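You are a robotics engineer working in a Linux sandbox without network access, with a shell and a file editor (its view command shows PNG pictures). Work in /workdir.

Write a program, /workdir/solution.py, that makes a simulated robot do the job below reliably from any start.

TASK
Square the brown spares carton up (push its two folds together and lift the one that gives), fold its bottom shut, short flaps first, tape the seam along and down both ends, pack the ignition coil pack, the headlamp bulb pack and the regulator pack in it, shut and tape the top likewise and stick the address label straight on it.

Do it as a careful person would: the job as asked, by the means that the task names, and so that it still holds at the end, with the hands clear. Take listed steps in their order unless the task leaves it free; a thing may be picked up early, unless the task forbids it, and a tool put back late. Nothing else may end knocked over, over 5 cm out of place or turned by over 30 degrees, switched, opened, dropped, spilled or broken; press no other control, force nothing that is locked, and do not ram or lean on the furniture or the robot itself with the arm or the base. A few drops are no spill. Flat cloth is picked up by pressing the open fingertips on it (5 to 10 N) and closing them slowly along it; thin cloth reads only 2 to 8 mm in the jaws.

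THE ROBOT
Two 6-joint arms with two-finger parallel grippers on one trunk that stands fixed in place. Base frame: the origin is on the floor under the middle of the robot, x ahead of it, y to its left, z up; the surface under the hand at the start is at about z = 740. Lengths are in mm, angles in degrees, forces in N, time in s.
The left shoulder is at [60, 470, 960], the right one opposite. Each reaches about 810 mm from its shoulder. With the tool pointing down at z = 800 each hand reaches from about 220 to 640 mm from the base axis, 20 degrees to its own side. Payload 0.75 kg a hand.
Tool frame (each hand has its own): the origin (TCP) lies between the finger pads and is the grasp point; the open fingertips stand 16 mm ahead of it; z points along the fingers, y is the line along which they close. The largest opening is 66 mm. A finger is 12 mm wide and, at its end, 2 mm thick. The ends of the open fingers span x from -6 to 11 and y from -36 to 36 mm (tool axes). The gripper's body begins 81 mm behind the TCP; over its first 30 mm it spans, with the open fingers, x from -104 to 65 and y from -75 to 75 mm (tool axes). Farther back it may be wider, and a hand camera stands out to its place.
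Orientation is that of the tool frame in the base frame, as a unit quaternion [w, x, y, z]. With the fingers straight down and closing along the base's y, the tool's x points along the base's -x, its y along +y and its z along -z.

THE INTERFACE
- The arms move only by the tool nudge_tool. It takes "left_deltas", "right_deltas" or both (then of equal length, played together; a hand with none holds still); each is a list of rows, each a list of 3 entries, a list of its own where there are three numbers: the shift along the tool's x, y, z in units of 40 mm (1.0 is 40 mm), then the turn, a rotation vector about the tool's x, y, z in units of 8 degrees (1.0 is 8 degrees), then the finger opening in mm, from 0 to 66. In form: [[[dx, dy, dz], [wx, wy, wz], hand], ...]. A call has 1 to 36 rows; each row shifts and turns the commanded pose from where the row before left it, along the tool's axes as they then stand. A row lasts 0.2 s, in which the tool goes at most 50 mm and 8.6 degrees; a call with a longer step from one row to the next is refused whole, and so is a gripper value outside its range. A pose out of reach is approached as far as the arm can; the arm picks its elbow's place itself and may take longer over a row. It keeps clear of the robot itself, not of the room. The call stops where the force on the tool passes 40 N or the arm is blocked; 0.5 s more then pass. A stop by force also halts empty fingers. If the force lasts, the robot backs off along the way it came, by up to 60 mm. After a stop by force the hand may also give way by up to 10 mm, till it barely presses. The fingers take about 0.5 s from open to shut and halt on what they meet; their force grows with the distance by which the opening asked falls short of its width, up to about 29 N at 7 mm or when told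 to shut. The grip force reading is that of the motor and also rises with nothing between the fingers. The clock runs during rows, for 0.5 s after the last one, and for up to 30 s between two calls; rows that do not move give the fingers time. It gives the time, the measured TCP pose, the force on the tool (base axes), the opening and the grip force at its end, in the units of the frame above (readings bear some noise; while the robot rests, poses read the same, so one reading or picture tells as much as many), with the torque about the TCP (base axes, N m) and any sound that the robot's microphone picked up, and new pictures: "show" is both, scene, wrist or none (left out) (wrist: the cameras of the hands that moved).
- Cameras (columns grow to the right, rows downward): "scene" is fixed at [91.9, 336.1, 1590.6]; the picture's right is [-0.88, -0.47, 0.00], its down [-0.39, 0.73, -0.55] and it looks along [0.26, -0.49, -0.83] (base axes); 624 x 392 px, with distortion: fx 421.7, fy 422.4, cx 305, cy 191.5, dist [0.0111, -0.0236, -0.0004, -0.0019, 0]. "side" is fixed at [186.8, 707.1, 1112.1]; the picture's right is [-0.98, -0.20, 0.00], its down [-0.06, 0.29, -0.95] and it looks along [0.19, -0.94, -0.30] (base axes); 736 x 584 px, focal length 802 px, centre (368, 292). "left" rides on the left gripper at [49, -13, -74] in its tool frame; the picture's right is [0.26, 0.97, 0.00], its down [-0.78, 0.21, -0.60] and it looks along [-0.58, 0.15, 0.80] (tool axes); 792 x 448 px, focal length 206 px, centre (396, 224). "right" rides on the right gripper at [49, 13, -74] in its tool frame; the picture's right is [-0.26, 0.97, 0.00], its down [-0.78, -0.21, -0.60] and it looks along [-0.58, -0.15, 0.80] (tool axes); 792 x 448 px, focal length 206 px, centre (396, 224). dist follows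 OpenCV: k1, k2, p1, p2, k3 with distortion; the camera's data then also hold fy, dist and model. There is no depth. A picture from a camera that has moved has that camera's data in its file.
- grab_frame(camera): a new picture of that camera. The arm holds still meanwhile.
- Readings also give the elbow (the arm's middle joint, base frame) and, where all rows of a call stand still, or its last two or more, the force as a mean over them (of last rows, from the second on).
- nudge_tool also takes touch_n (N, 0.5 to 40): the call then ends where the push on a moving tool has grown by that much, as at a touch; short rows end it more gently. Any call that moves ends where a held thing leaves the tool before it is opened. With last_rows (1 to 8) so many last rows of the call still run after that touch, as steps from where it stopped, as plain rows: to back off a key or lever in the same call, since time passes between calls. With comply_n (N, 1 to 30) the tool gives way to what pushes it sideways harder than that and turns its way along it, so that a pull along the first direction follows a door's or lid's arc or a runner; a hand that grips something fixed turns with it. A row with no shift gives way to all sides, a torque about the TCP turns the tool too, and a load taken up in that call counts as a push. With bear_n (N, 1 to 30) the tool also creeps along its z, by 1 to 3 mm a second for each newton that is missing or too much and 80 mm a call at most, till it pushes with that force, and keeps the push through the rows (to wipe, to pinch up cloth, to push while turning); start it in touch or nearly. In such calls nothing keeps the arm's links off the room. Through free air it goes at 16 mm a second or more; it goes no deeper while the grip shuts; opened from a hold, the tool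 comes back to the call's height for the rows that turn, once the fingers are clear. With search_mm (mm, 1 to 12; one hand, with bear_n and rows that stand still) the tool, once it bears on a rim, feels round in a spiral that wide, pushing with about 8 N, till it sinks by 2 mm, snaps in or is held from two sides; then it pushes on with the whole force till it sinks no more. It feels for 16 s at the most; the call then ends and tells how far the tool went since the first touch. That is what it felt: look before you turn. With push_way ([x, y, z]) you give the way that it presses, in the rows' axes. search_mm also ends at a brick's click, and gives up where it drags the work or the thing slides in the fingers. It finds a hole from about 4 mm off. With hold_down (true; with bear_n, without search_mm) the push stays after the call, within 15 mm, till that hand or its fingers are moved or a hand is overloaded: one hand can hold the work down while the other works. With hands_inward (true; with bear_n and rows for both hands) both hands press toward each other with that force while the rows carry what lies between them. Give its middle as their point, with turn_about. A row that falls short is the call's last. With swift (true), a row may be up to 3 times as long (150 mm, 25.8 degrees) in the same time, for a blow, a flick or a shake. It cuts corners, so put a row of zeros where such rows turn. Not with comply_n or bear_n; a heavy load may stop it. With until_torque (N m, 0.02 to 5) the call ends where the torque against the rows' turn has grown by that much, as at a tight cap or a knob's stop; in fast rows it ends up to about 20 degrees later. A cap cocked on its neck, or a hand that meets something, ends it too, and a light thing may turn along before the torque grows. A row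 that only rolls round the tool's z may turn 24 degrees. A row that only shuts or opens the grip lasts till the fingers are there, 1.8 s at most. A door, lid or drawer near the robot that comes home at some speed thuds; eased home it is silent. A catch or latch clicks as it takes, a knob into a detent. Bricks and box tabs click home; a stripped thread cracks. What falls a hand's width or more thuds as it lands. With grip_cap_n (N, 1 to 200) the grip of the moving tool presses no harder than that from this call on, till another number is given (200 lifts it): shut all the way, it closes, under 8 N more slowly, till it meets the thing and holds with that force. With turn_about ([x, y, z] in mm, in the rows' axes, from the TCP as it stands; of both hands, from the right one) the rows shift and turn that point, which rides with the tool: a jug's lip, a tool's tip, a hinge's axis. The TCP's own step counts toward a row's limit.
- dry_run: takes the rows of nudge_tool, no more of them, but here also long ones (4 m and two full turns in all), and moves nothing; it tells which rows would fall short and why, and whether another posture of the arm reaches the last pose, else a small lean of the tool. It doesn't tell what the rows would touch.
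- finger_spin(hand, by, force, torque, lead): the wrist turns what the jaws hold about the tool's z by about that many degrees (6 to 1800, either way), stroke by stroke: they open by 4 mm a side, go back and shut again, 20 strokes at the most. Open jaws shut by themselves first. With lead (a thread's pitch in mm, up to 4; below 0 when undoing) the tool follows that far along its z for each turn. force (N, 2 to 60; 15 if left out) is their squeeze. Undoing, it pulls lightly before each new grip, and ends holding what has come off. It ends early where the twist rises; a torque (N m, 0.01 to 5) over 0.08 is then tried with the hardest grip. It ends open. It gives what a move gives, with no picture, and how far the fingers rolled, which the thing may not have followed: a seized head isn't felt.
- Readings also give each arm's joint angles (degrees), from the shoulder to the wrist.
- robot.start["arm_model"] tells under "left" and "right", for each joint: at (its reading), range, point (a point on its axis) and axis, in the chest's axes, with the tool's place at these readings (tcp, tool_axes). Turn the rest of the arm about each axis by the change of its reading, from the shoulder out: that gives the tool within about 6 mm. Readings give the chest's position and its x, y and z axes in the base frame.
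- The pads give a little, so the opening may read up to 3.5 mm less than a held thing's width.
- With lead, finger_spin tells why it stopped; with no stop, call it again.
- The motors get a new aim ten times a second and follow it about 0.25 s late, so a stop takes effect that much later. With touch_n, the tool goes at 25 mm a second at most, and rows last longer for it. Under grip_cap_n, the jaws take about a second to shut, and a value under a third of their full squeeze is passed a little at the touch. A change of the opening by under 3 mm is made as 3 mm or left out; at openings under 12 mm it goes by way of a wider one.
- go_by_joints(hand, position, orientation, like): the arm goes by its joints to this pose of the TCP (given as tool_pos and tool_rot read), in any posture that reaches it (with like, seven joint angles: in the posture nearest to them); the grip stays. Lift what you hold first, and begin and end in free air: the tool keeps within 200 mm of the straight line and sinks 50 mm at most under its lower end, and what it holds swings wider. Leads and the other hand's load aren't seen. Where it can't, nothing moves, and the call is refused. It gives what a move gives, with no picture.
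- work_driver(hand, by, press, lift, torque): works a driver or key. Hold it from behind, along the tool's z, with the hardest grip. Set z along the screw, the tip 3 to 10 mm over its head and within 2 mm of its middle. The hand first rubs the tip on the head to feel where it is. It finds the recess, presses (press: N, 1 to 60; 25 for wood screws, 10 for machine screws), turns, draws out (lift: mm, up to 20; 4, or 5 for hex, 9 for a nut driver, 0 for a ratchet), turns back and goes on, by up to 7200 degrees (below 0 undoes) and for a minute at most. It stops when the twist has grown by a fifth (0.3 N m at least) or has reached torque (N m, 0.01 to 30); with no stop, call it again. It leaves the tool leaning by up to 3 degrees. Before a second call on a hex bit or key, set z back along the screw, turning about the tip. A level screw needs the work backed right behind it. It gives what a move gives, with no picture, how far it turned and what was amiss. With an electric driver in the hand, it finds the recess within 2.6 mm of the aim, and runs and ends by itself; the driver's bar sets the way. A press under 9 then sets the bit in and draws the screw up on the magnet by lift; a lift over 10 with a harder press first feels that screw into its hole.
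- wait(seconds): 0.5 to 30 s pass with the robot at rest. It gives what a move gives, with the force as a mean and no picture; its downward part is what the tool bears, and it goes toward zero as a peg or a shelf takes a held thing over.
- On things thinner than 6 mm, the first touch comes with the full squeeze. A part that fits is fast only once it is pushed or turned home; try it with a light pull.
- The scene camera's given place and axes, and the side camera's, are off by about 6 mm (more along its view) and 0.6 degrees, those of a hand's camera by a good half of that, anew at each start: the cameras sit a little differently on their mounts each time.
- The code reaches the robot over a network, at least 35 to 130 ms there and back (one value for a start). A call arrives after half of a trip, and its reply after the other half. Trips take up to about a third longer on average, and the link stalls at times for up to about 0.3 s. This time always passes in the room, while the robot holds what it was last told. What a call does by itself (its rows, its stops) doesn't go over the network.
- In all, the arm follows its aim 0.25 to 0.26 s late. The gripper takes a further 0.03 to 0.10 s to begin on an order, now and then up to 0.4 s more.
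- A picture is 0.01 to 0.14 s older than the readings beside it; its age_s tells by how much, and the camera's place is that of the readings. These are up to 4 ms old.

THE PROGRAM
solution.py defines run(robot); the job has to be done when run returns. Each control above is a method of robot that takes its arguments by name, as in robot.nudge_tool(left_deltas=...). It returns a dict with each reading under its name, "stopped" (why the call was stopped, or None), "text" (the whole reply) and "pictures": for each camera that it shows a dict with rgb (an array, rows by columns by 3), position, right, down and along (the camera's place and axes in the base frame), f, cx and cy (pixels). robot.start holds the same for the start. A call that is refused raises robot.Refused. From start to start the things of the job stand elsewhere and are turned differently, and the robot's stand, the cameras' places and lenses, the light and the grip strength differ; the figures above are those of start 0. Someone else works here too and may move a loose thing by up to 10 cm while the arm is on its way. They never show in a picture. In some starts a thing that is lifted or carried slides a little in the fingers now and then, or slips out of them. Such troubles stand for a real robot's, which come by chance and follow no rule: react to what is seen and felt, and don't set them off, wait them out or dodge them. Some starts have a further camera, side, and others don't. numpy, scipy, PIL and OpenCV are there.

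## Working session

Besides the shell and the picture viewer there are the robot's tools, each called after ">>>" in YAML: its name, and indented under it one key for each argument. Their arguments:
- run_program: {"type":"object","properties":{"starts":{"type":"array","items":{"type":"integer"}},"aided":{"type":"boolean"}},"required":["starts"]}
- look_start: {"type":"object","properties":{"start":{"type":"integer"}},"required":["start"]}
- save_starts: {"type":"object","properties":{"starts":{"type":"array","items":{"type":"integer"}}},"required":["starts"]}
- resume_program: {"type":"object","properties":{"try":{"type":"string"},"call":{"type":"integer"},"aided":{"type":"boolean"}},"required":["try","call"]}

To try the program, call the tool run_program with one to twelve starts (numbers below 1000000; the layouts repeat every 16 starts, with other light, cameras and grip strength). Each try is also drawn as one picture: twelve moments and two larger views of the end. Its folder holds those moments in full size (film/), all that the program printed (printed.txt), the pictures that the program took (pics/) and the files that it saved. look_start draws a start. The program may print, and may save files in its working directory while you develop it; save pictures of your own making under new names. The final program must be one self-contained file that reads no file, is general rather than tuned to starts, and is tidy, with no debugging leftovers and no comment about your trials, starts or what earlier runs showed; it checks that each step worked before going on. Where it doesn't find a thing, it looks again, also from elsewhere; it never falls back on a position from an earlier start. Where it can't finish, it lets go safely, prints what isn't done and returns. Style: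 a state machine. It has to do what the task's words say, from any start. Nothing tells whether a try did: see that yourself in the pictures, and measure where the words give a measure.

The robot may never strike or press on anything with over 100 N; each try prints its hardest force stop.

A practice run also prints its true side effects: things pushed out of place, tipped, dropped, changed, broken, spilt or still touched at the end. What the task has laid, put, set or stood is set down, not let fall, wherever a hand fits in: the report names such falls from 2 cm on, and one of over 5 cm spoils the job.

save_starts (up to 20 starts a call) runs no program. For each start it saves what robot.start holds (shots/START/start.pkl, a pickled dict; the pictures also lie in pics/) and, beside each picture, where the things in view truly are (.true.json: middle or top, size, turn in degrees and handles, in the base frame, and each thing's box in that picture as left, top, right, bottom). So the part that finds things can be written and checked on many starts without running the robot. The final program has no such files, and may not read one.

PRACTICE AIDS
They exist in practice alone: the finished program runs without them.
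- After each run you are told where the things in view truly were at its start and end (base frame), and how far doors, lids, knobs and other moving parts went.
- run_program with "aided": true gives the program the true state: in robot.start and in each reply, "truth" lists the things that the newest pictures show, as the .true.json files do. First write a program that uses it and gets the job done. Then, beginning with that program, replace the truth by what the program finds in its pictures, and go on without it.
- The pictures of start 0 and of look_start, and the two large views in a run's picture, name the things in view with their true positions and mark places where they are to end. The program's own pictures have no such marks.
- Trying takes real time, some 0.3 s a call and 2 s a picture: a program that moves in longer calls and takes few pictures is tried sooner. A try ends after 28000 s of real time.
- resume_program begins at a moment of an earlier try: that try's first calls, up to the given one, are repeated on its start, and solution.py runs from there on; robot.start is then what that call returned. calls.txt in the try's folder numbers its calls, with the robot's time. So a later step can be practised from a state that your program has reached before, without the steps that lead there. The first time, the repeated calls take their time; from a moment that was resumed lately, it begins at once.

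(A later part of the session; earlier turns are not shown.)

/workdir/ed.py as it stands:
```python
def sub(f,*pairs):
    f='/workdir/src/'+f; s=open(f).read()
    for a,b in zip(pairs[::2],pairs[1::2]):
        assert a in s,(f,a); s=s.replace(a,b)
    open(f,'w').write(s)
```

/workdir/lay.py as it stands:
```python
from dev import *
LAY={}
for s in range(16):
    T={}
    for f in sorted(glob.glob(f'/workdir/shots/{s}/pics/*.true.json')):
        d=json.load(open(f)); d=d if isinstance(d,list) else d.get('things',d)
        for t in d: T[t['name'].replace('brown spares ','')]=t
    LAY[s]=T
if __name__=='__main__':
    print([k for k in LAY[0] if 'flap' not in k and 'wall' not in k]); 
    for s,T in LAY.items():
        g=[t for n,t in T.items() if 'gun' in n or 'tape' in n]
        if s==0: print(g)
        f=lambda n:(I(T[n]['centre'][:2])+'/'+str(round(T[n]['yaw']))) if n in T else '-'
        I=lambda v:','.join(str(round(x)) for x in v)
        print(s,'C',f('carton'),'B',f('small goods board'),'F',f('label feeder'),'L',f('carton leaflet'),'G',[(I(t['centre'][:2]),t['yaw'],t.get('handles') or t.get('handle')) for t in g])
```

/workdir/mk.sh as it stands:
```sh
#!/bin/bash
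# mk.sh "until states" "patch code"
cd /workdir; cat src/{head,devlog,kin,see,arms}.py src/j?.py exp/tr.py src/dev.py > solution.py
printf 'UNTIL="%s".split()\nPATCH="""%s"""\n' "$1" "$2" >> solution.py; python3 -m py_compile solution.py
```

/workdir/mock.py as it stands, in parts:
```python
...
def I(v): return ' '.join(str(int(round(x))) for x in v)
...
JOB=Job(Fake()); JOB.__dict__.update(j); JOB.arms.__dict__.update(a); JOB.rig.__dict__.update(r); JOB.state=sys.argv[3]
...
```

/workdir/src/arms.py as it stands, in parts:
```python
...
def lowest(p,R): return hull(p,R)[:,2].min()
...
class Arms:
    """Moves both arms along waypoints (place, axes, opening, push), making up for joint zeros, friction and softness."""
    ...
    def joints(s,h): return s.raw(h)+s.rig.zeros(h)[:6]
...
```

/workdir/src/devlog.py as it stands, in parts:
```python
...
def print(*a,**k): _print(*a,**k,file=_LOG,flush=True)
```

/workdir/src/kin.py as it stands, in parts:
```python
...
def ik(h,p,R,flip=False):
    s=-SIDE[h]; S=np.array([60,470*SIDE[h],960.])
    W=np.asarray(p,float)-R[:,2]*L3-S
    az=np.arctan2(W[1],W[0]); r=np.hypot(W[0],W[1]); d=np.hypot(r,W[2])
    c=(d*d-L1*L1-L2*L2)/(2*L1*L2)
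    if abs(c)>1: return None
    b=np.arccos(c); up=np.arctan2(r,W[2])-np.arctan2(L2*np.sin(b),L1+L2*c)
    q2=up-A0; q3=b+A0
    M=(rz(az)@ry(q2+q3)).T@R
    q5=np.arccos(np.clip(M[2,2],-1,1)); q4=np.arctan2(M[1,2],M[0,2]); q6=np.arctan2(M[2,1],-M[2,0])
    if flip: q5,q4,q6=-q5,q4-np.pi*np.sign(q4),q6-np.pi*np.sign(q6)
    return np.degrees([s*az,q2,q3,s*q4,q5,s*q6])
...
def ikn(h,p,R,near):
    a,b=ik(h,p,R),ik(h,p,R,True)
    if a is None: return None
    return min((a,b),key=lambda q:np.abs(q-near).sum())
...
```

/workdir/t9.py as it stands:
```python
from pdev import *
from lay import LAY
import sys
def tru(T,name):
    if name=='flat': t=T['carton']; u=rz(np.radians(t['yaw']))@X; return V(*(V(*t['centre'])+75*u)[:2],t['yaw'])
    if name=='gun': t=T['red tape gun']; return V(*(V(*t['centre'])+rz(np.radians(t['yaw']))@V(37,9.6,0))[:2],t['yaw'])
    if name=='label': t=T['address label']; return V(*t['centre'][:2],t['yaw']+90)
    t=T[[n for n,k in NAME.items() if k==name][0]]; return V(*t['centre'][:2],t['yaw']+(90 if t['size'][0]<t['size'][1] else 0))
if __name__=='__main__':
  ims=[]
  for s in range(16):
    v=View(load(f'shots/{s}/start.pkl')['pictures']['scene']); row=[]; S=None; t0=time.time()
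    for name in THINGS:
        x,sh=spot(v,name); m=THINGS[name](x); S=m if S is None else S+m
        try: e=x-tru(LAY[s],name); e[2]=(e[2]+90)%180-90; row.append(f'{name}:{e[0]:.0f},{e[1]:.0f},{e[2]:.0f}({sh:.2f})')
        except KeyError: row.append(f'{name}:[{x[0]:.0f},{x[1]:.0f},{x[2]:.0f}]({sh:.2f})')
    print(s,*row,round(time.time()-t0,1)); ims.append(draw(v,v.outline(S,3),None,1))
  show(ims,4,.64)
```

```bash
cd /workdir && cat src/j4.py src/j5.py src/j6.py src/j7.py src/j9.py
```

```text
GUN_GRIP=V(-80,-26.4,1); GUN_WEIGHT=5.5
def gun_grasp(x):
    """The pose in which the right hand takes the lying gun by the front of its handle."""
    p=V(x[0],x[1],TABLE+29)+rz(np.radians(x[2]))@GUN_GRIP
    poses=[tip(p,tilted(heading(x[2]+d),15,0)) for d in(0,4,-4,8,-8,12,-12)]
    return max(poses,key=lambda w:min(4,slack('right',[w]+gun_lift(*w,x[2]))))
def gun_lift(p,R,yaw):
    """The gun turns in the fingertips, its head on the table, until its handle bears on the hand."""
    u=heading(yaw); return [(p+190*(u*(1-np.cos(t))+Z*np.sin(t)),R) for t in np.radians(np.linspace(0,56,15))]
def gun_in_hand(x):
    """The gun's place and axes in the tool frame, from its three turns and three shifts in the fingers."""
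    G=tilted(X,x[0],0).T@rv((x[1],0,x[2])); return Z*16-G@(GUN_GRIP+x[3:6]),G
def gun_at(rim,held,along,up,lean,push=O):
    """Waypoint that puts the roller's middle over the seam, the handle leaning toward the near end; the gun gives under a push."""
    at,G=gun_in_hand(held); l=np.radians(lean); a=rim.along*np.sin(l)-Z*np.cos(l); b=rim.along*np.cos(l)+Z*np.sin(l)
    roller=at+G@ROLLER; R=np.column_stack([a,b,np.cross(a,b)])@G.T
    return rim.at(along,0,up)-R@roller+b*(push@b)*2.3,R,None,np.r_[push,np.cross(R@roller/1000,push)]
class Taping:
    """Working the tape gun."""
    def take_gun(s):
        A=s.arms; h='right'; x=s.places['gun']; p,R=gun_grasp(x); high=HEIGHT[s.end]+130
        A.play({h:A.over(h,p+Z*130,R,high,50)})
        s.places['gun']=seen=s.locate('tape gun',THINGS['gun'],[x],(8,8,5),('scene',h),V(*x[:2],TABLE),high); s.tell()
        if norm(seen[:2]-x[:2])>25: return 'take_gun'
        p,R=gun_grasp(seen); A.path(h,[(p-R[:,2]*60,R,50)]); A.path(h,[(p-R[:,2]*25,)]); A.path(h,[(p,)],12); A.grip(h,0,10); s.tell()
        if not 14<A.opening(h)<26: raise Trouble('the handle is not in the fingers')
        s.gun_rest=gun_lift(*A.pose(h),seen[2]); A.carry(h,3); A.play({h:s.gun_rest},()); s.tell('g1',('scene',h))
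        s.held=V(62,0,0,0,0,3); A.carry(h,GUN_WEIGHT,GUN.placed(*gun_in_hand(s.held)).corners()); A.shift(h,Z*25,15); A.grip(h,0,200); s.tell('g2',('scene',h))
        return 'aim_gun'
    def find_gun_in_hand(s):
        A=s.arms; p,R=A.pose('right'); view=s.view('right')
        def make(x): at,G=gun_in_hand(x); return GUN.placed(p+R@at,R@G)
        s.held,_,share=max((fit([view],make,s.held+V(turn,0,0,slid,0,0),(6,3,3,10,1.5,6),(10,7,4,3)) for turn,slid in((0,0),(-7,0),(7,0),(0,-12),(0,12))),key=lambda f:f[2])
        print('   held',s.robot.n,np.round(s.held,1),np.round(_,1),round(share,2))
        if share<.35: raise Trouble('the tape gun is not in the hand')
    def aim_gun(s):
        """Bring the gun beside the far end of the carton, and see how it sits in the fingers."""
        A=s.arms; rim=Rim(s.places['box'],s.end); s.find_gun_in_hand()
        A.play({'right':A.over('right',*gun_at(rim,s.held,185,-20,0)[:2],815),'left':A.over('left',*rim.on_both(46,0,60)[:2],rim.c[2]+80,66)}); s.tell('g3',('scene','right','side'))
        s.find_gun_in_hand(); s.find_box(4); s.tell(); return 'hold_flaps'
    def hold_flaps(s):
        A=s.arms; rim=Rim(s.places['box'],s.end)
        A.path('left',[rim.on_both(46,0,14)]); A.path('left',[rim.on_both(a,np.interp(a,(46,60,90),(0,10,18))) for a in np.linspace(46,90,12)],free=()); s.tell('h0',('scene','side'))
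        s.places['box'][4:8]=90; return 'tape'
    def tape(s):
        A=s.arms; h='right'; rim=Rim(s.places['box'],s.end); t=-rim.along; G=lambda *w:gun_at(rim,s.held,*w)
        A.path(h,[G(165,-41,0)]); A.path(h,[G(138,-41,-3)]); s.tell()
        A.path(h,[G(126,-41,-3),G(126,-41,-3,t*6)],4,free=()); s.tell('t0',('scene','side'))
        A.path(h,[G(126,-4,-3,t*6)],7,free=()); s.tell()
        A.path(h,[G(124,10,0,t*3),G(120,21,3,O),G(108,21,8,O),G(106,16,8,-Z*8)],4,3,free=()); s.tell('t1',('scene','side'))
        A.path(h,[G(-25,16,18,-Z*8)],8,free=()); s.tell('t2',('scene','side'))
        return 'tape_on'
    def tape_on(s):
        A=s.arms; h='right'; rim=Rim(s.places['box'],s.end); t=-rim.along; G=lambda *w:gun_at(rim,s.held,*w); p,R=A.goal['left']
        A.path('left',[(p,R,None,O),(p-R[:,2]*50+Z*10,),(p-R[:,2]*50+Z*10+rim.across*60,R,0)],20)
        A.play({'left':A.over('left',*rim.beside_seam(30)[:2],rim.c[2]+30)}); s.tell()
        A.path('left',[rim.beside_seam(0),rim.beside_seam(0,18)],6,free=()); s.tell('t3',('scene','side'))
        A.path(h,[G(-116,16,28,-Z*6)],8,free=()); s.tell()
        A.path(h,[G(-124,20,33,O),G(-142,14,45,O),G(-142,0,55,O)],4,3,free=()); s.tell('t4',('scene','side'))
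        A.path(h,[G(-142,-25,55,O)],4,3,free=()); s.tell('t5',('scene','side'))
        A.path(h,[G(-128,-25,55,O),G(-128,-25,55,-t*4)],4,3,free=()); s.tell('t6',('scene','side'))
        A.path(h,[G(-128,-34,55,-t*4-Z*1)],5,free=()); s.tell('t7',('scene','side')); return 'cut'
    def cut(s):
        """Draw the gun away until the tape parts, then take the left hand off."""
        A=s.arms; rim=Rim(s.places['box'],s.end); G=lambda *w:gun_at(rim,s.held,*w)
        A.path('right',[G(-145,-36,50,O)],5,3,free=())
        for far in(0,25,50):
            A.path('right',[G(-175-far/2,30+far,32,O)],10,3,free=()); s.tell()
            if 'snap' in A.now['text']: break
        A.path('left',[rim.beside_seam(0),rim.beside_seam(40)],10,free=()); return 'put_gun'
    def put_gun(s):
        """Stand the gun's head where it lay and let its handle down."""
        A=s.arms; h='right'; rim=Rim(s.places['box'],s.end); p,R=s.gun_rest[-1]
        A.play({'left':A.over('left',*fk('left',PARKS[0]),rim.c[2]+30,66)}); s.tell('p',('scene','side'))
        A.play({h:A.over(h,p+Z*60,R,rim.c[2]+35)}); s.find_gun_in_hand(); s.tell('p0',('scene','right'))
        A.path(h,[(p+Z*15,R)]); A.path(h,[(p,R)],5,free=()); s.tell('p1',('scene','right'))
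        A.carry(h,2); A.grip(h,0,10); A.play({h:[(p,R,None,np.r_[-Z*2,O]) for p,R in s.gun_rest[::-1]]},()); s.tell('p2',('scene','right'))
        A.carry(h); A.grip(h,50,200); p,R=A.goal[h]; A.path(h,[(p,R,None,O),(p-R[:,2]*60,),(p+Z*130,)],20); s.tell('p3',('scene','right'))
        return 'swing' if s.end=='bottom' else 'take_label'

def pad(x,z,roll=0,push=0,off=0,lift=0):
    """The right hand with its fingertips flat on a long wall, where they hold; the carton is rolled that far end over end."""
    d=heading(x[2]+90); up=turn(d,-roll)@Z; t=np.radians(10*np.cos(np.radians(roll))); R=frame(d*np.cos(t)-up*np.sin(t),up)
    return tip(V(x[0],x[1],z)-d*(80+off)-R[:,0]*2,R)+(66,d*push+Z*lift)
def pivot(x,z,push=0,off=0):
    """The shut left hand on the opposite wall, which turns on its fingertips."""
    d=heading(x[2]-90); return tip(V(x[0],x[1],z+10)-d*(82.5+off),tilted(d,45))+(0,d*push)
def on_lid(hand,x,up,push=0,drag=O):
    """Waypoint of shut fingertips on a flap of the taped bottom."""
    R=tilted(heading(-65),45) if hand=='left' else tilted(heading(x[2]/2+70),15)
    return tip(Rim(x,'bottom').at(-65*SIDE[hand],45*SIDE[hand],up+(7 if hand=='left' else 4)),R)+(0,drag-Z*push)
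GRIP_HIGH,GRIP_LOW=845,813.5
class Turning:
    """Turning the carton onto its taped bottom."""
    def turning_place(s):
        """Where the carton is clear of the board and the level right hand is clear of the gun."""
        gun=THINGS['gun'](s.places['gun']); board=BOARD(s.places['board'])
        def room(x): return min(22,clearance(gun,[pad(x,z,roll,0,off) for z,roll in((GRIP_HIGH,0),(GRIP_LOW,180)) for off in(0,15,30)]),board.distance(footprint(x))-5)
        return max((V(380,y,0) for y in sorted(range(-220,-60,10),key=lambda y:abs(y+180))),key=room)
    def swing(s):
        """Slide the carton round under two fingertips until each hand faces a long wall."""
        A=s.arms; x=s.places['box']; old=x[:2]; goal=np.r_[s.turning_place(),x[3:]]
        A.play({h:A.over(h,*on_lid(h,x,90)[:2],960,66) for h in SIDE}); s.find_box(1); x=s.places['box']; s.tell()
        if norm(x[:2]-old)>25: return 'swing'
        drag={h:capped(on_lid(h,x+(goal-x)*.6,0)[0]-on_lid(h,x+(goal-x)*.4,0)[0],2.5) for h in SIDE}
        A.both(*[[on_lid(h,x,50),on_lid(h,x,10)] for h in SIDE],15); A.both(*[[on_lid(h,x,0),on_lid(h,x,0,6)] for h in SIDE],5,free=())
        A.both(*[[on_lid(h,x+(goal-x)*k,0,6,drag[h]) for k in np.linspace(0,1.04,16)] for h in SIDE],free=()); s.tell('w',('scene','side'))
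        A.both(*[[(None,None,None,O),on_lid(h,goal,50)] for h in SIDE],15,free=()); x[:3]=goal[:3]; return 'flip'
    def flip(s):
        """Press both long walls, lift the carton, roll it by half a turn and set it down."""
        A=s.arms; x=s.places['box']; goal=s.turning_place(); both=lambda z,roll,*w:(pivot(x,z,*w[:2]),pad(x,z,roll,*w))
        A.play({h:A.over(h,*w[:2],floor,66) for h,w,floor in zip(SIDE,both(975,0,0,30),(945,880))}); s.find_box(1); x=s.places['box']; s.tell('f0',('scene','side'))
        if norm(x[:2]-goal[:2])>25 or abs(x[2])>15: return 'swing'
        A.both(*zip(both(890,0,0,25),both(GRIP_HIGH,0,0,10)),20)
        A.both(*zip(both(GRIP_HIGH,0),both(GRIP_HIGH,0,9)),4,free=()); s.tell('f1',('scene','side'))
        A.both(*zip(*[both(np.interp(k,(0,.25,.75,1),(GRIP_HIGH,920,920,GRIP_LOW+12)),np.interp(k,(.15,.85),(0,180)),9,0,.9) for k in np.linspace(0,1,36)]),30,8,free=()); s.tell('f2',('scene','side'))
        A.both(*zip(both(GRIP_LOW-3,180,9,0,-2)),2,free=()); s.tell('f3',('scene','side'))
        A.both(*zip(both(GRIP_LOW-3,180,0,2),both(GRIP_LOW+5,180,0,25),both(975,180,0,50)),15,free=())
        s.end='top'; s.places['box']=V(*x[:3],90,0,0,0,0); s.then='pack'; return 'shift_box'

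AHEAD={BLUE:18,YELLOW:0,GREEN:0}; SLOTS=((-31,747),(25,747),(-3,792))
def pack_grasp(kind,x,z,hold,up=0,push=None):
    """Waypoint for a pack at x that stands on the level z; hold is the hand's tilt and how far ahead and how deep its fingertips are."""
    d=heading(x[2]); return tip(V(x[0],x[1],z+PACKS[kind][2]-hold[2]+up)+d*hold[1],tilted(d,hold[0]))+(None,push)
def pack_in_hand(kind,hold):
    """The held pack in the tool frame."""
    G=tilted(X,hold[0]).T; return block(PACKS[kind],kind).placed(Z*16-G@V(hold[1],0,PACKS[kind][2]-hold[2]),G)
def grasp_room(hand,kind,x,z,hold,things):
    """The least of the joints' slack and the hand's clearance on the way down to a pack."""
    poses=[pack_grasp(kind,x,z,hold,up) for up in(60,30,0)]; room=min(slack(hand,poses),spare_reach(hand,*poses[0][:2])-4)
    return room if room<5 else min(room,clearance(things,[w[:2]+(PACKS[kind][1]+10,) for w in poses]))
class Packing:
    """Putting the packs into the carton."""
    def level(s,x): return TABLE+9*(BOARD(s.places['board']).distance(V(x[0],x[1],TABLE+1)[None])<0)
    def lying_pack(s,kind,x): return upright(block(PACKS[kind],kind),s.level(x))(x)
    def around(s,kind):
        """What stands round a pack."""
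        things=STAND+upright(FEEDER,TABLE)(s.places['label'])+THINGS['label'](s.places['label'])+upright(block((227,157,178),CARD),TABLE)(s.places['box'])
        return sum((s.lying_pack(k,s.places[k]) for k in s.unpacked if k!=kind),things+THINGS['gun'](s.places['gun']))
    def grasps(s,hand,kind,x):
        """Room, place and hold of each way in which the hand could take the pack at x."""
        holds=[V(20,AHEAD[kind],13)] if hand=='right' else [V(tilt,0,20) for tilt in(15,25,35)]; things=s.around(kind)
        return [(grasp_room(hand,kind,x+Z*way,s.level(x),hold,things),x+Z*way,hold) for hold in holds for way in(0,180)]
    def relay(s,kind):
        """The left hand's best grasp and the place to which it can bring the pack for the right hand."""
        x=s.places[kind]; things=s.around(kind); board=BOARD(s.places['board']); size=PACKS[kind]; plans=[]
        first=[g for g in s.grasps('left',kind,x) if g[0]>4]
        for y in (V(a,b,yaw) for a in range(290,500,20) for b in range(-130,171,20) for yaw in range(-160,180,20)):
            z=s.level(y); hold=V(20,AHEAD[kind],13)
            if spare_reach('right',*pack_grasp(kind,y,z,hold,60)[:2])<8: continue
            outline=s.lying_pack(kind,y).edges(); middle=upright(block((50,size[1],1),kind),TABLE)(y).corners()
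            if outline[:,0].min()<265 or (board.distance(outline)<6 if z==TABLE else any(s.level(p)==TABLE for p in middle)): continue
            room=min(things.distance(outline)-4,grasp_room('right',kind,y,z,hold,things))
            if room>4: plans+=[(min(room,g[0]+4,grasp_room('left',kind,y+Z*way,z,g[2],things),15)-norm(y[:2]-x[:2])/200,g,y+Z*way) for g in first for way in(0,180)]
        if plans and (best:=max(plans,key=lambda plan:plan[0]))[0]>1.5: print('relay',round(best[0]),I(best[1][1]),best[1][2],I(best[2])); return *best[1][1:],best[2]
    def pick(s,hand,kind,x,hold):
        """Look again from above, then take the pack and lift it; false if it has been moved."""
        A=s.arms; z=s.level(x); gap=min(66,PACKS[kind][1]+16); other='left' if hand=='right' else 'right'
        A.play({hand:A.over(hand,*pack_grasp(kind,x,z,hold,60)[:2],940,gap),other:A.over(other,*fk(other,PARKS[0]),940)})
        s.places[kind]=seen=s.locate('pack',lambda x:s.lying_pack(kind,x),[x],(8,8,6),('scene',hand),V(x[0],x[1],z+20),940); s.tell('k0',('scene',hand))
        if norm(seen[:2]-x[:2])>12 or abs(seen[2]-x[2])>10: return False
        A.approach(**{hand:[pack_grasp(kind,seen,z,hold,up) for up in(40,hold[2]+8,5,0)]}); A.grip(hand,0,12); s.tell()
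        if abs(A.opening(hand)+1.5-PACKS[kind][1])>4: raise Trouble('the pack is not in the fingers')
        A.carry(hand,1.2,pack_in_hand(kind,hold).corners()); A.shift(hand,Z*60,15); return True
    def find_held(s,hand,kind,hold):
        """How the pack now sits in the fingers."""
        view=s.view(hand); pose=s.arms.pose(hand)
        fits=[fit([view],lambda x:pack_in_hand(kind,x).placed(*pose),hold+d,(6,6,4),(10,7,4,3)) for d in(O,X*8,-X*8,Y*8,-Y*8,-Z*6)]
        hold,_,share=fits[0] if fits[0][2]>.48 else max(fits,key=lambda f:f[2])
        print('   held',s.robot.n,np.round(hold,1),np.round(_,1),round(share,2))
        if share<.3: raise Trouble('the pack is not in the hand')
        return hold
    def set_down(s,hand,kind,x,z,hold):
        A=s.arms; A.path(hand,[pack_grasp(kind,x,z,hold,5),pack_grasp(kind,x,z,hold,-1,-Z*3)],4,free=()); s.tell('k2',('scene',hand))
        A.carry(hand); A.grip(hand,PACKS[kind][1]+9,200,2)
    def pack(s):
        """Take the next pack: with the right hand if it can, else the left hand passes it on."""
        if not s.unpacked: return 'spread'
        A=s.arms; kind=s.unpacked[0]; room,x,hold=max(s.grasps('right',kind,s.places[kind]),key=lambda g:g[0])
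        if room>4: return 'stow' if s.pick('right',kind,x,hold) else 'pack'
        if not (plan:=s.relay(kind)):
            if s.unpacked!=list(PACKS): raise Trouble('there is no place to pass a pack on')
            s.unpacked[:2]=YELLOW,BLUE; return 'pack'
        x,hold,goal=plan; z=s.level(goal)
        if s.pick('left',kind,x,hold):
            A.play({'left':A.over('left',*pack_grasp(kind,goal,z,hold,25)[:2],808)}); hold=s.find_held('left',kind,hold); s.set_down('left',kind,goal,z,hold)
            A.path('left',[pack_grasp(kind,goal,z,hold,60,O)],15); s.places[kind]=goal
        return 'pack'
    def stow(s):
        """Lower the pack into the carton; the hand goes in upright and tilts once its camera is past the flap."""
        A=s.arms; h='right'; kind=s.unpacked[0]; along,z=SLOTS[-len(s.unpacked)]; across=23-AHEAD[kind]; hold=V(20,AHEAD[kind],13); rim=Rim(s.places['box'],s.end); old=rim.c
        place=lambda along,across:V(*rim.at(along,across,0)[:2],rim.yaw+90)
        entry=lambda high:pack_grasp(kind,place(max(along,-15),across-6),high,hold-X*8,0,O)
        A.play({h:A.over(h,*entry(945)[:2],930)}); hold=s.find_held(h,kind,hold); rim=s.find_box(3); s.tell('k1',('scene',h))
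        if norm(rim.c-old)>25: return 'stow'
        hold=np.clip(hold,(17,AHEAD[kind]-10,4),(24,AHEAD[kind]+7,16)); A.approach(right=[entry(935),entry(900)]); A.path(h,[entry(870)],15); A.path(h,[entry(z+45)],10,free=()); s.tell('k3',('scene','side'))
        A.path(h,[pack_grasp(kind,place(along,across),z,hold,20)],8,3,free=()); s.set_down(h,kind,place(along,across),z,hold)
        A.path(h,[pack_grasp(kind,place(along,across),z,hold,20,O),entry(z+45),entry(945)],12,3,free=()); s.tell('k4',('scene',h))
        s.unpacked.pop(0); return 'pack'

LABEL_AT=35
def label_pinch(p,yaw,tilt,skew):
    """The left hand's pose with its fingertips at p, one above the other, for a label that points along yaw and that far down."""
    return tip(p,tilted(heading(yaw),90-tilt,-90)@rv(Y*skew))
def at_feeder(x,skew,back=0,up=0): return label_pinch(V(x[0],x[1],TABLE+75+up)-heading(x[2])*(40+back),x[2],20,skew)
def on_label(rim,along,up,push=0,gap=None):
    """The upright right hand with both fingertips on the label."""
    return tip(rim.at(along,LABEL_AT,3.5+up),tilted(rim.along,0))+(gap,-Z*push)
class Labelling:
    """Sticking the label on."""
    def take_label(s):
        """Pinch the end that overhangs the feeder and peel the label off."""
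        A=s.arms; h='left'; x=s.places['label']
        s.skew=min(range(-24,25,6),key=lambda k:abs(k)+100*(not -163<ik(h,*at_feeder(x,k))[3]<0))
        A.play({h:A.over(h,*at_feeder(x,s.skew,50,50),880,24)})
        s.places['label']=seen=s.locate('label',THINGS['label'],[x],(8,8,5),('scene',h),V(x[0],x[1],TABLE+75),900); s.tell('l0',('scene','side',h))
        if norm(seen[:2]-x[:2])>25: return 'take_label'
        at=lambda *w:at_feeder(seen,s.skew,*w)
        A.approach(left=[at(45,15),at(30),at(20),at(0)]); A.grip(h,0,200); s.tell('l2',('side',h))
        A.path(h,[at(0,8),at(15,40)],5,free=()); A.path(h,[at(40,130)],10,free=()); s.tell('l4',('scene','side',h))
        return 'lay_label'
    def lay_label(s):
        """Touch the label's hanging end down, lower the rest about that end, hold it and draw the fingers out."""
        A=s.arms; h='left'; rim=Rim(s.places['box'],s.end); old=rim.c
        def at(angle,up=0,back=0):
            t=np.radians(angle); return label_pinch(rim.at(57-96*np.cos(t)-back,LABEL_AT,3.5+96*np.sin(t)+up),rim.yaw,np.interp(angle,(5,35),(28,20)),s.skew)
        A.play({h:A.over(h,*at(45,55),905),'right':A.over('right',*vantage('right',rim.c,330),900,44)}); rim=s.find_box(1); s.tell('m0',('scene','side',h,'right'))
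        if norm(rim.c-old)>25: return 'lay_label'
        A.approach(left=[at(45,40),at(45,25),at(45,10)])
        A.path(h,[at(a) for a in np.linspace(45,4,16)],4,free=()); s.tell('m3',('side','right'))
        A.play({'right':A.over('right',*on_label(rim,35,30)[:2],870,44)})
        A.path('right',[on_label(rim,35,8),on_label(rim,35,0,8),on_label(rim,35,8),on_label(rim,5,8),on_label(rim,5,0,10)],5,free=())
        A.path(h,[at(4,4)+(10,),at(4,4),at(4,4),at(4,4,15)],3,free=()); A.path(h,[at(4,6,45),at(4,40,90)],5,free=()); s.tell('m7',('side','left'))
        return 'press_label'
    def press_label(s):
        A=s.arms; rim=Rim(s.places['box'],s.end)
        for gap,spots in((54,(-12,-30,-46,10,29,46)),(18,(46,23,0,-23,-46))):
            A.path('right',[on_label(rim,a,*w,gap) for a in spots for w in((8,0),(0,7),(8,0))],8,free=())
        A.path('right',[on_label(rim,0,80)]); s.park(900); s.tell('n',('scene','side'))

RETRY={'draw_near':'draw_near','square':'draw_near','place_box':'shift_box','short_flaps':'spread','long_flaps':'crease_short',
       'hold_flaps':'aim_gun','tape':'aim_gun','tape_on':'aim_gun','cut':'put_gun'}
class Job(Looking,Erecting,Folding,Taping,Turning,Packing,Labelling):
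    def __init__(s,robot):
        s.robot=robot; s.rig=Rig(); s.arms=Arms(robot,s.rig); s.eye=None; s.places={}; s.unpacked=list(PACKS); s.end=None; s.state='survey'
        s.failures=Counter(); s.failed=s.then=None
    def let_go(s):
        """Take all push off and back the hands away; what is being carried stays in the hand."""
        A=s.arms; A.reset()
        for h in SIDE:
            if A.load[h][0]: continue
            if A.gap[h]==0 and A.opening(h)>1: A.grip(h,min(66,A.opening(h)+20),200)
            p,R=A.pose(h); back=next((d for d in(60,30,15) if slack(h,[(p-R[:,2]*d+Z*5,R)])>0),0); A.path(h,[(p-R[:,2]*back+Z*5,R)],15,free=())
    def recover(s):
        s.let_go(); return RETRY.get(s.failed,s.failed)
    def step(s):
        try: s.state=getattr(s,s.state)()
        except (Trouble,s.robot.Refused) as trouble:
            print(f'{s.state}: {trouble}'); s.failures[s.state]+=1; s.tell('tr%d'%s.failures.total(),('scene','side'))
            if s.state!='recover': s.failed=s.state
            s.state='recover' if s.failures[s.state]<3 and s.failed in('survey','square','short_flaps','long_flaps','draw_near') else None
    def work(s):
        while s.state: s.step()
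def run(robot):
    Job(robot).work()
```

```bash
cd /workdir && cat mock.py && cat last.sh pj.py && ls runs | tail -8 && python3 mock.py 100_start1 2 square 60 2>&1 | tail -50
```

```text
"""mock.py run state-index state [n states] [patch]: run the states kinematically, to catch errors and reach failures"""
import sys,re,glob,pickle
src=''.join(open(f'src/{n}.py').read() for n in('head','kin','see','arms'))
job=''.join(open(f).read() for f in sorted(glob.glob('src/j?.py')))
exec(compile(src+job.replace('raise Trouble(','warn(').replace("if b==8 and","if 0 and"),'all','exec')); LINES=(src+job).split('\n')
def I(v): return ' '.join(str(int(round(x))) for x in v)
def warn(m): print('   warn:',m)
d=pickle.load(open(glob.glob(f'runs/{sys.argv[1]}*/job.pkl')[0],'rb')); j,a,r,n,T,_=pickle.loads(list(d.values())[int(sys.argv[2])])
class Fake:
    n=0; rows=0; start=a['now']; Refused=KeyError
    def nudge_tool(s,**k):
        A=JOB.arms; now=dict(A.now,stopped=None,text='snap'); s.n+=1; s.rows+=max(len(v) for a,v in k.items() if 'deltas' in a)+2.5
        for h in SIDE:
            if h+'_deltas' in k:
                q=ikn(h,*A.goal[h],A.joints(h))-JOB.rig.zeros(h)[:6]; p,R=fk(h,q); now.update({h+'_tool_pos':p,h+'_tool_rot':R2q(R),h+'_joint angles':np.insert(q,2,0),h+'_finger_gap':A.gap[h]})
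        return now
    def wait(s,**k): return JOB.arms.now
JOB=Job(Fake()); JOB.__dict__.update(j); JOB.arms.__dict__.update(a); JOB.rig.__dict__.update(r); JOB.state=sys.argv[3]
Job.tell=lambda *a:None; Job.view=lambda *a:None; Job.locate=lambda s,w,m,g,*a,**k:np.array(g[0],float); Job.find_gun_in_hand=lambda s:None; Job.find_held=lambda s,*a:a[-1]
_c=Arms.commands; LEAST={}
def commands(s,h,path):
    out=_c(s,h,path); q=s.joints(h)
    for w in path: n=ikn(h,*w[:2],q); LEAST[h]=min(LEAST.get(h,99),margin(n)); LEAST['jump']=max(LEAST.get('jump',0),np.abs(n-q).max()); q=n
    LEAST['stand']=min(LEAST.get('stand',99),clearance(STAND,[w[:2] for w in path])); return out
Arms.commands=commands
if len(sys.argv)>5: exec(sys.argv[5])
import traceback
try:
    for i in range(int(sys.argv[4]) if len(sys.argv)>4 else 1):
        st=JOB.state; LEAST.clear(); JOB.state=getattr(JOB,st)(); print(st,'calls',JOB.robot.n,'t',round(JOB.robot.rows*.2),{k:round(v) for k,v in LEAST.items()})
        if not JOB.state: break
except Exception as e:
    for f in traceback.extract_tb(e.__traceback__)[1:]: print(f.name,'|',LINES[f.lineno-1].strip()[:130] if f.filename=='all' else '')
    print(repr(e))
#!/bin/bash
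# last.sh [grep -v pattern] [n runs]
for d in $(ls -d /workdir/runs/* | tail -${2:-1}); do echo "#${d##*/}"; grep -v -E "${1:-zzz}" $d/log.txt | sed 's/ T [-0-9/]* |/ |/' | cut -c1-220; tail -5 $d/printed.txt; done
import glob as _g
exec(''.join(open(f).read() for f in ['/workdir/src/%s.py'%n for n in('head','kin','see','arms')]+sorted(_g.glob('/workdir/src/j?.py'))+['/workdir/exp/tr.py']))
exec(open('/workdir/pdev.py').read().split('\n',1)[1])
from lay import LAY
exec('def tru'+open('/workdir/t9.py').read().split('def tru')[1].split('if __name__')[0])
def I(v): return ' '.join(str(int(round(x))) for x in v)
def jobstate(run,i=-1):
    d=load(f'runs/{run}/job.pkl'); j,a,r,n,T,_=pickle.loads(list(d.values())[i]); rig=Rig(); rig.__dict__.update(r); return j,a,rig,T
def pview(run,n,rig):
    f=_g.glob(f'runs/{run}/p{n}_*.pkl')[0]; cam=f.split('_')[-1][:-4]; d=load(f)
    return rig.view(cam,d,d['q'].get(cam) if 'q' in d else None),d
def overlay(v,shape,im=None,col=(0,255,255)):
    im=np.ascontiguousarray(v.rgb[:,:,::-1]).copy() if im is None else im; o=v.outline(shape,4)
    if o is not None:
        for u in o['uv']: cv2.circle(im,tuple(np.int32(u)),1,col,-1)
    return im
096_start10
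097_start10
098_start10
099_start10
100_start0
100_start1
100_start2
100_start3
crease_short calls 47 t 108 {'left': 49, 'jump': 10, 'stand': 65, 'right': 16}
long_flaps calls 56 t 121 {'left': 33, 'jump': 10, 'stand': 87, 'right': 47}
   warn: the handle is not in the fingers
take_gun calls 64 t 137 {'right': 24, 'jump': 6, 'stand': 99}
aim_gun calls 65 t 144 {'right': 23, 'jump': 10, 'stand': 99, 'left': 39}
hold_flaps calls 67 t 149 {'left': 35, 'jump': 4, 'stand': 84}
tape calls 73 t 164 {'right': 52, 'jump': 7, 'stand': 99}
tape_on calls 81 t 191 {'left': 32, 'jump': 12, 'stand': 84, 'right': 20}
cut calls 84 t 198 {'right': 25, 'jump': 2, 'stand': 99, 'left': 32}
put_gun calls 93 t 221 {'left': 34, 'jump': 10, 'stand': 99, 'right': 15}
swing calls 98 t 238 {'left': 35, 'jump': 6, 'stand': 83, 'right': 31}
flip calls 104 t 263 {'left': 23, 'jump': 10, 'stand': 93, 'right': 9}
   warn: the wall is not in the fingers
shift_box calls 108 t 271 {'right': 29, 'jump': 11, 'stand': 99, 'left': 43}
place_box calls 111 t 276 {'right': 33, 'jump': 4, 'stand': 66}
relay 14 377 279 7 [15.  0. 20.] 350 50 20
   warn: the pack is not in the fingers
pack calls 122 t 293 {'left': 27, 'jump': 7, 'stand': 61, 'right': 50}
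   warn: the pack is not in the fingers
pack calls 129 t 304 {'right': 16, 'jump': 7, 'stand': 72, 'left': 35}
stow calls 138 t 320 {'right': 23, 'jump': 8, 'stand': 72}
relay 14 345 167 -83 [15.  0. 20.] 350 50 20
   warn: the pack is not in the fingers
pack calls 149 t 338 {'left': 27, 'jump': 8, 'stand': 61, 'right': 50}
   warn: the pack is not in the fingers
pack calls 156 t 350 {'right': 19, 'jump': 6, 'stand': 55, 'left': 36}
stow calls 165 t 365 {'right': 27, 'jump': 8, 'stand': 87}
relay 13 434 178 -83 [35.  0. 20.] 410 50 240
   warn: the pack is not in the fingers
pack calls 176 t 382 {'left': 19, 'jump': 6, 'stand': 99, 'right': 50}
   warn: the pack is not in the fingers
pack calls 183 t 393 {'right': 16, 'jump': 6, 'stand': 99, 'left': 29}
stow calls 192 t 407 {'right': 23, 'jump': 8, 'stand': 92}
pack calls 192 t 407 {}
   warn: the wall is not in the fingers
spread calls 200 t 420 {'right': 28, 'jump': 6, 'stand': 99, 'left': 50}
short_flaps calls 208 t 437 {'left': 26, 'jump': 10, 'stand': 36, 'right': 34}
crease_short calls 223 t 470 {'left': 50, 'jump': 10, 'stand': 44, 'right': 37}
long_flaps calls 232 t 483 {'left': 25, 'jump': 10, 'stand': 54, 'right': 39}
   warn: the handle is not in the fingers
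take_gun calls 240 t 499 {'right': 24, 'jump': 4, 'stand': 99}
aim_gun calls 241 t 506 {'right': 23, 'jump': 11, 'stand': 99, 'left': 35}
hold_flaps calls 243 t 511 {'left': 28, 'jump': 3, 'stand': 38}
tape calls 249 t 526 {'right': 63, 'jump': 6, 'stand': 99}
tape_on calls 257 t 554 {'left': 23, 'jump': 12, 'stand': 38, 'right': 27}
cut calls 260 t 561 {'right': 32, 'jump': 2, 'stand': 80, 'left': 23}
put_gun calls 269 t 586 {'left': 27, 'jump': 5, 'stand': 99, 'right': 22}
take_label calls 278 t 608 {'left': 30, 'jump': 147, 'stand': 44}
lay_label calls 287 t 642 {'left': 25, 'jump': 6, 'stand': 22, 'right': 33}
press_label calls 295 t 686 {'right': 41, 'jump': 13, 'stand': 69, 'left': 47}
```

```bash
cd /workdir && cat > /tmp/p1.py <<'E'
_c2=Arms.commands
def commands(s,h,path):
    if JOB.state=='take_label' and len(path)>8:
        q=s.joints(h)
        for w in path:
            q=ikn(h,*w[:2],q); print('   ',I(q),'|',I(w[0]),round(lowest(*w[:2])))
        print()
    return _c2(s,h,path)
Arms.commands=commands
E
python3 mock.py 100_start1 2 square 60 "$(cat /tmp/p1.py)" 2>&1 | sed -n '/^put_gun calls 269/,/^take_label/p' | head -50
```

```text
put_gun calls 269 t 586 {'left': 27, 'jump': 5, 'stand': 99, 'right': 22}
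    0 -42 128 0 -75 0 | 268 470 1055 1037
    0 -47 128 0 72 0 | 268 469 1074 1055
    0 -51 129 0 69 0 | 268 468 1093 1074
    0 -55 129 1 65 -1 | 268 467 1112 1093
    0 -58 130 1 61 -1 | 268 467 1130 1112
    0 -62 131 2 56 -2 | 268 466 1149 1132
    0 -64 131 2 51 -2 | 268 465 1168 1149
    -1 -67 133 4 45 -3 | 268 464 1187 1156
    -2 -69 134 6 38 -5 | 268 463 1206 1162
    -3 -70 135 10 31 -9 | 268 462 1224 1170
    -3 -71 136 14 24 -13 | 268 462 1243 1178
    -2 -71 138 19 16 -18 | 268 461 1262 1188
    -1 -71 139 35 7 -35 | 268 460 1281 1185
    0 -69 140 -43 -5 43 | 268 459 1300 1177
    0 -67 140 -13 -14 13 | 268 458 1318 1172
    1 -64 140 -7 -24 7 | 268 457 1337 1169
    1 -60 140 -5 -35 5 | 268 456 1356 1169
    1 -55 138 -4 -45 3 | 268 456 1375 1172
    1 -50 136 -4 -54 3 | 268 455 1394 1178
    1 -45 132 -3 -63 2 | 268 454 1412 1187
    2 -40 128 -3 -71 2 | 268 453 1431 1200
    3 -38 128 -7 -67 3 | 294 435 1419 1192
    5 -37 128 -10 -64 5 | 318 417 1405 1185
    6 -35 128 -13 -60 6 | 340 398 1389 1178
    8 -33 128 -17 -56 8 | 360 379 1370 1171
    10 -31 127 -20 -52 10 | 378 360 1349 1165
    11 -29 127 -24 -49 11 | 394 342 1327 1159
    13 -28 127 -27 -45 13 | 407 325 1303 1153
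    14 -26 127 -30 -41 14 | 419 309 1278 1148
    16 -24 127 -34 -37 16 | 428 294 1253 1143
    18 -22 127 -37 -33 18 | 436 280 1227 1138
    19 -20 127 -40 -30 19 | 442 268 1200 1124
    21 -19 127 -44 -26 21 | 446 258 1174 1105
    23 -17 127 -47 -22 22 | 449 249 1148 1086
    24 -15 127 -51 -18 24 | 451 242 1122 1069
    26 -13 126 -54 -15 25 | 452 236 1098 1053
    27 -11 126 -57 -11 27 | 452 232 1075 1037
    29 -10 126 -61 -7 29 | 452 229 1053 1019
    31 -8 126 -64 -3 30 | 451 227 1032 1001
    32 -6 126 -67 1 32 | 451 226 1013 981
    34 -4 126 -71 4 33 | 450 226 996 962
    35 -2 126 -74 8 35 | 449 227 981 946
    37 -1 126 -77 12 37 | 449 227 968 932
    39 1 126 -81 16 38 | 449 228 956 919
    40 3 126 -84 20 40 | 449 228 946 909
    42 5 125 -88 23 41 | 449 227 939 900
    43 7 125 -91 27 43 | 449 226 932 894
    45 8 125 -94 31 45 | 450 224 928 889
    47 10 125 -98 35 46 | 450 220 924 885
```

```bash
cd /workdir && python3 - <<'E'
from ed import sub
sub('kin.py',"q4-np.pi*np.sign(q4),q6-np.pi*np.sign(q6)","q4-np.copysign(np.pi,q4),q6-np.copysign(np.pi,q6)")
E
python3 mock.py 100_start1 2 square 60 2>&1 | tail -4; ./mk.sh '' ''
```

```text
put_gun calls 269 t 586 {'left': 27, 'jump': 5, 'stand': 99, 'right': 22}
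take_label calls 277 t 601 {'left': 32, 'jump': 6, 'stand': 44}
lay_label calls 286 t 635 {'left': 25, 'jump': 6, 'stand': 22, 'right': 33}
press_label calls 294 t 680 {'right': 41, 'jump': 13, 'stand': 69, 'left': 47}
```

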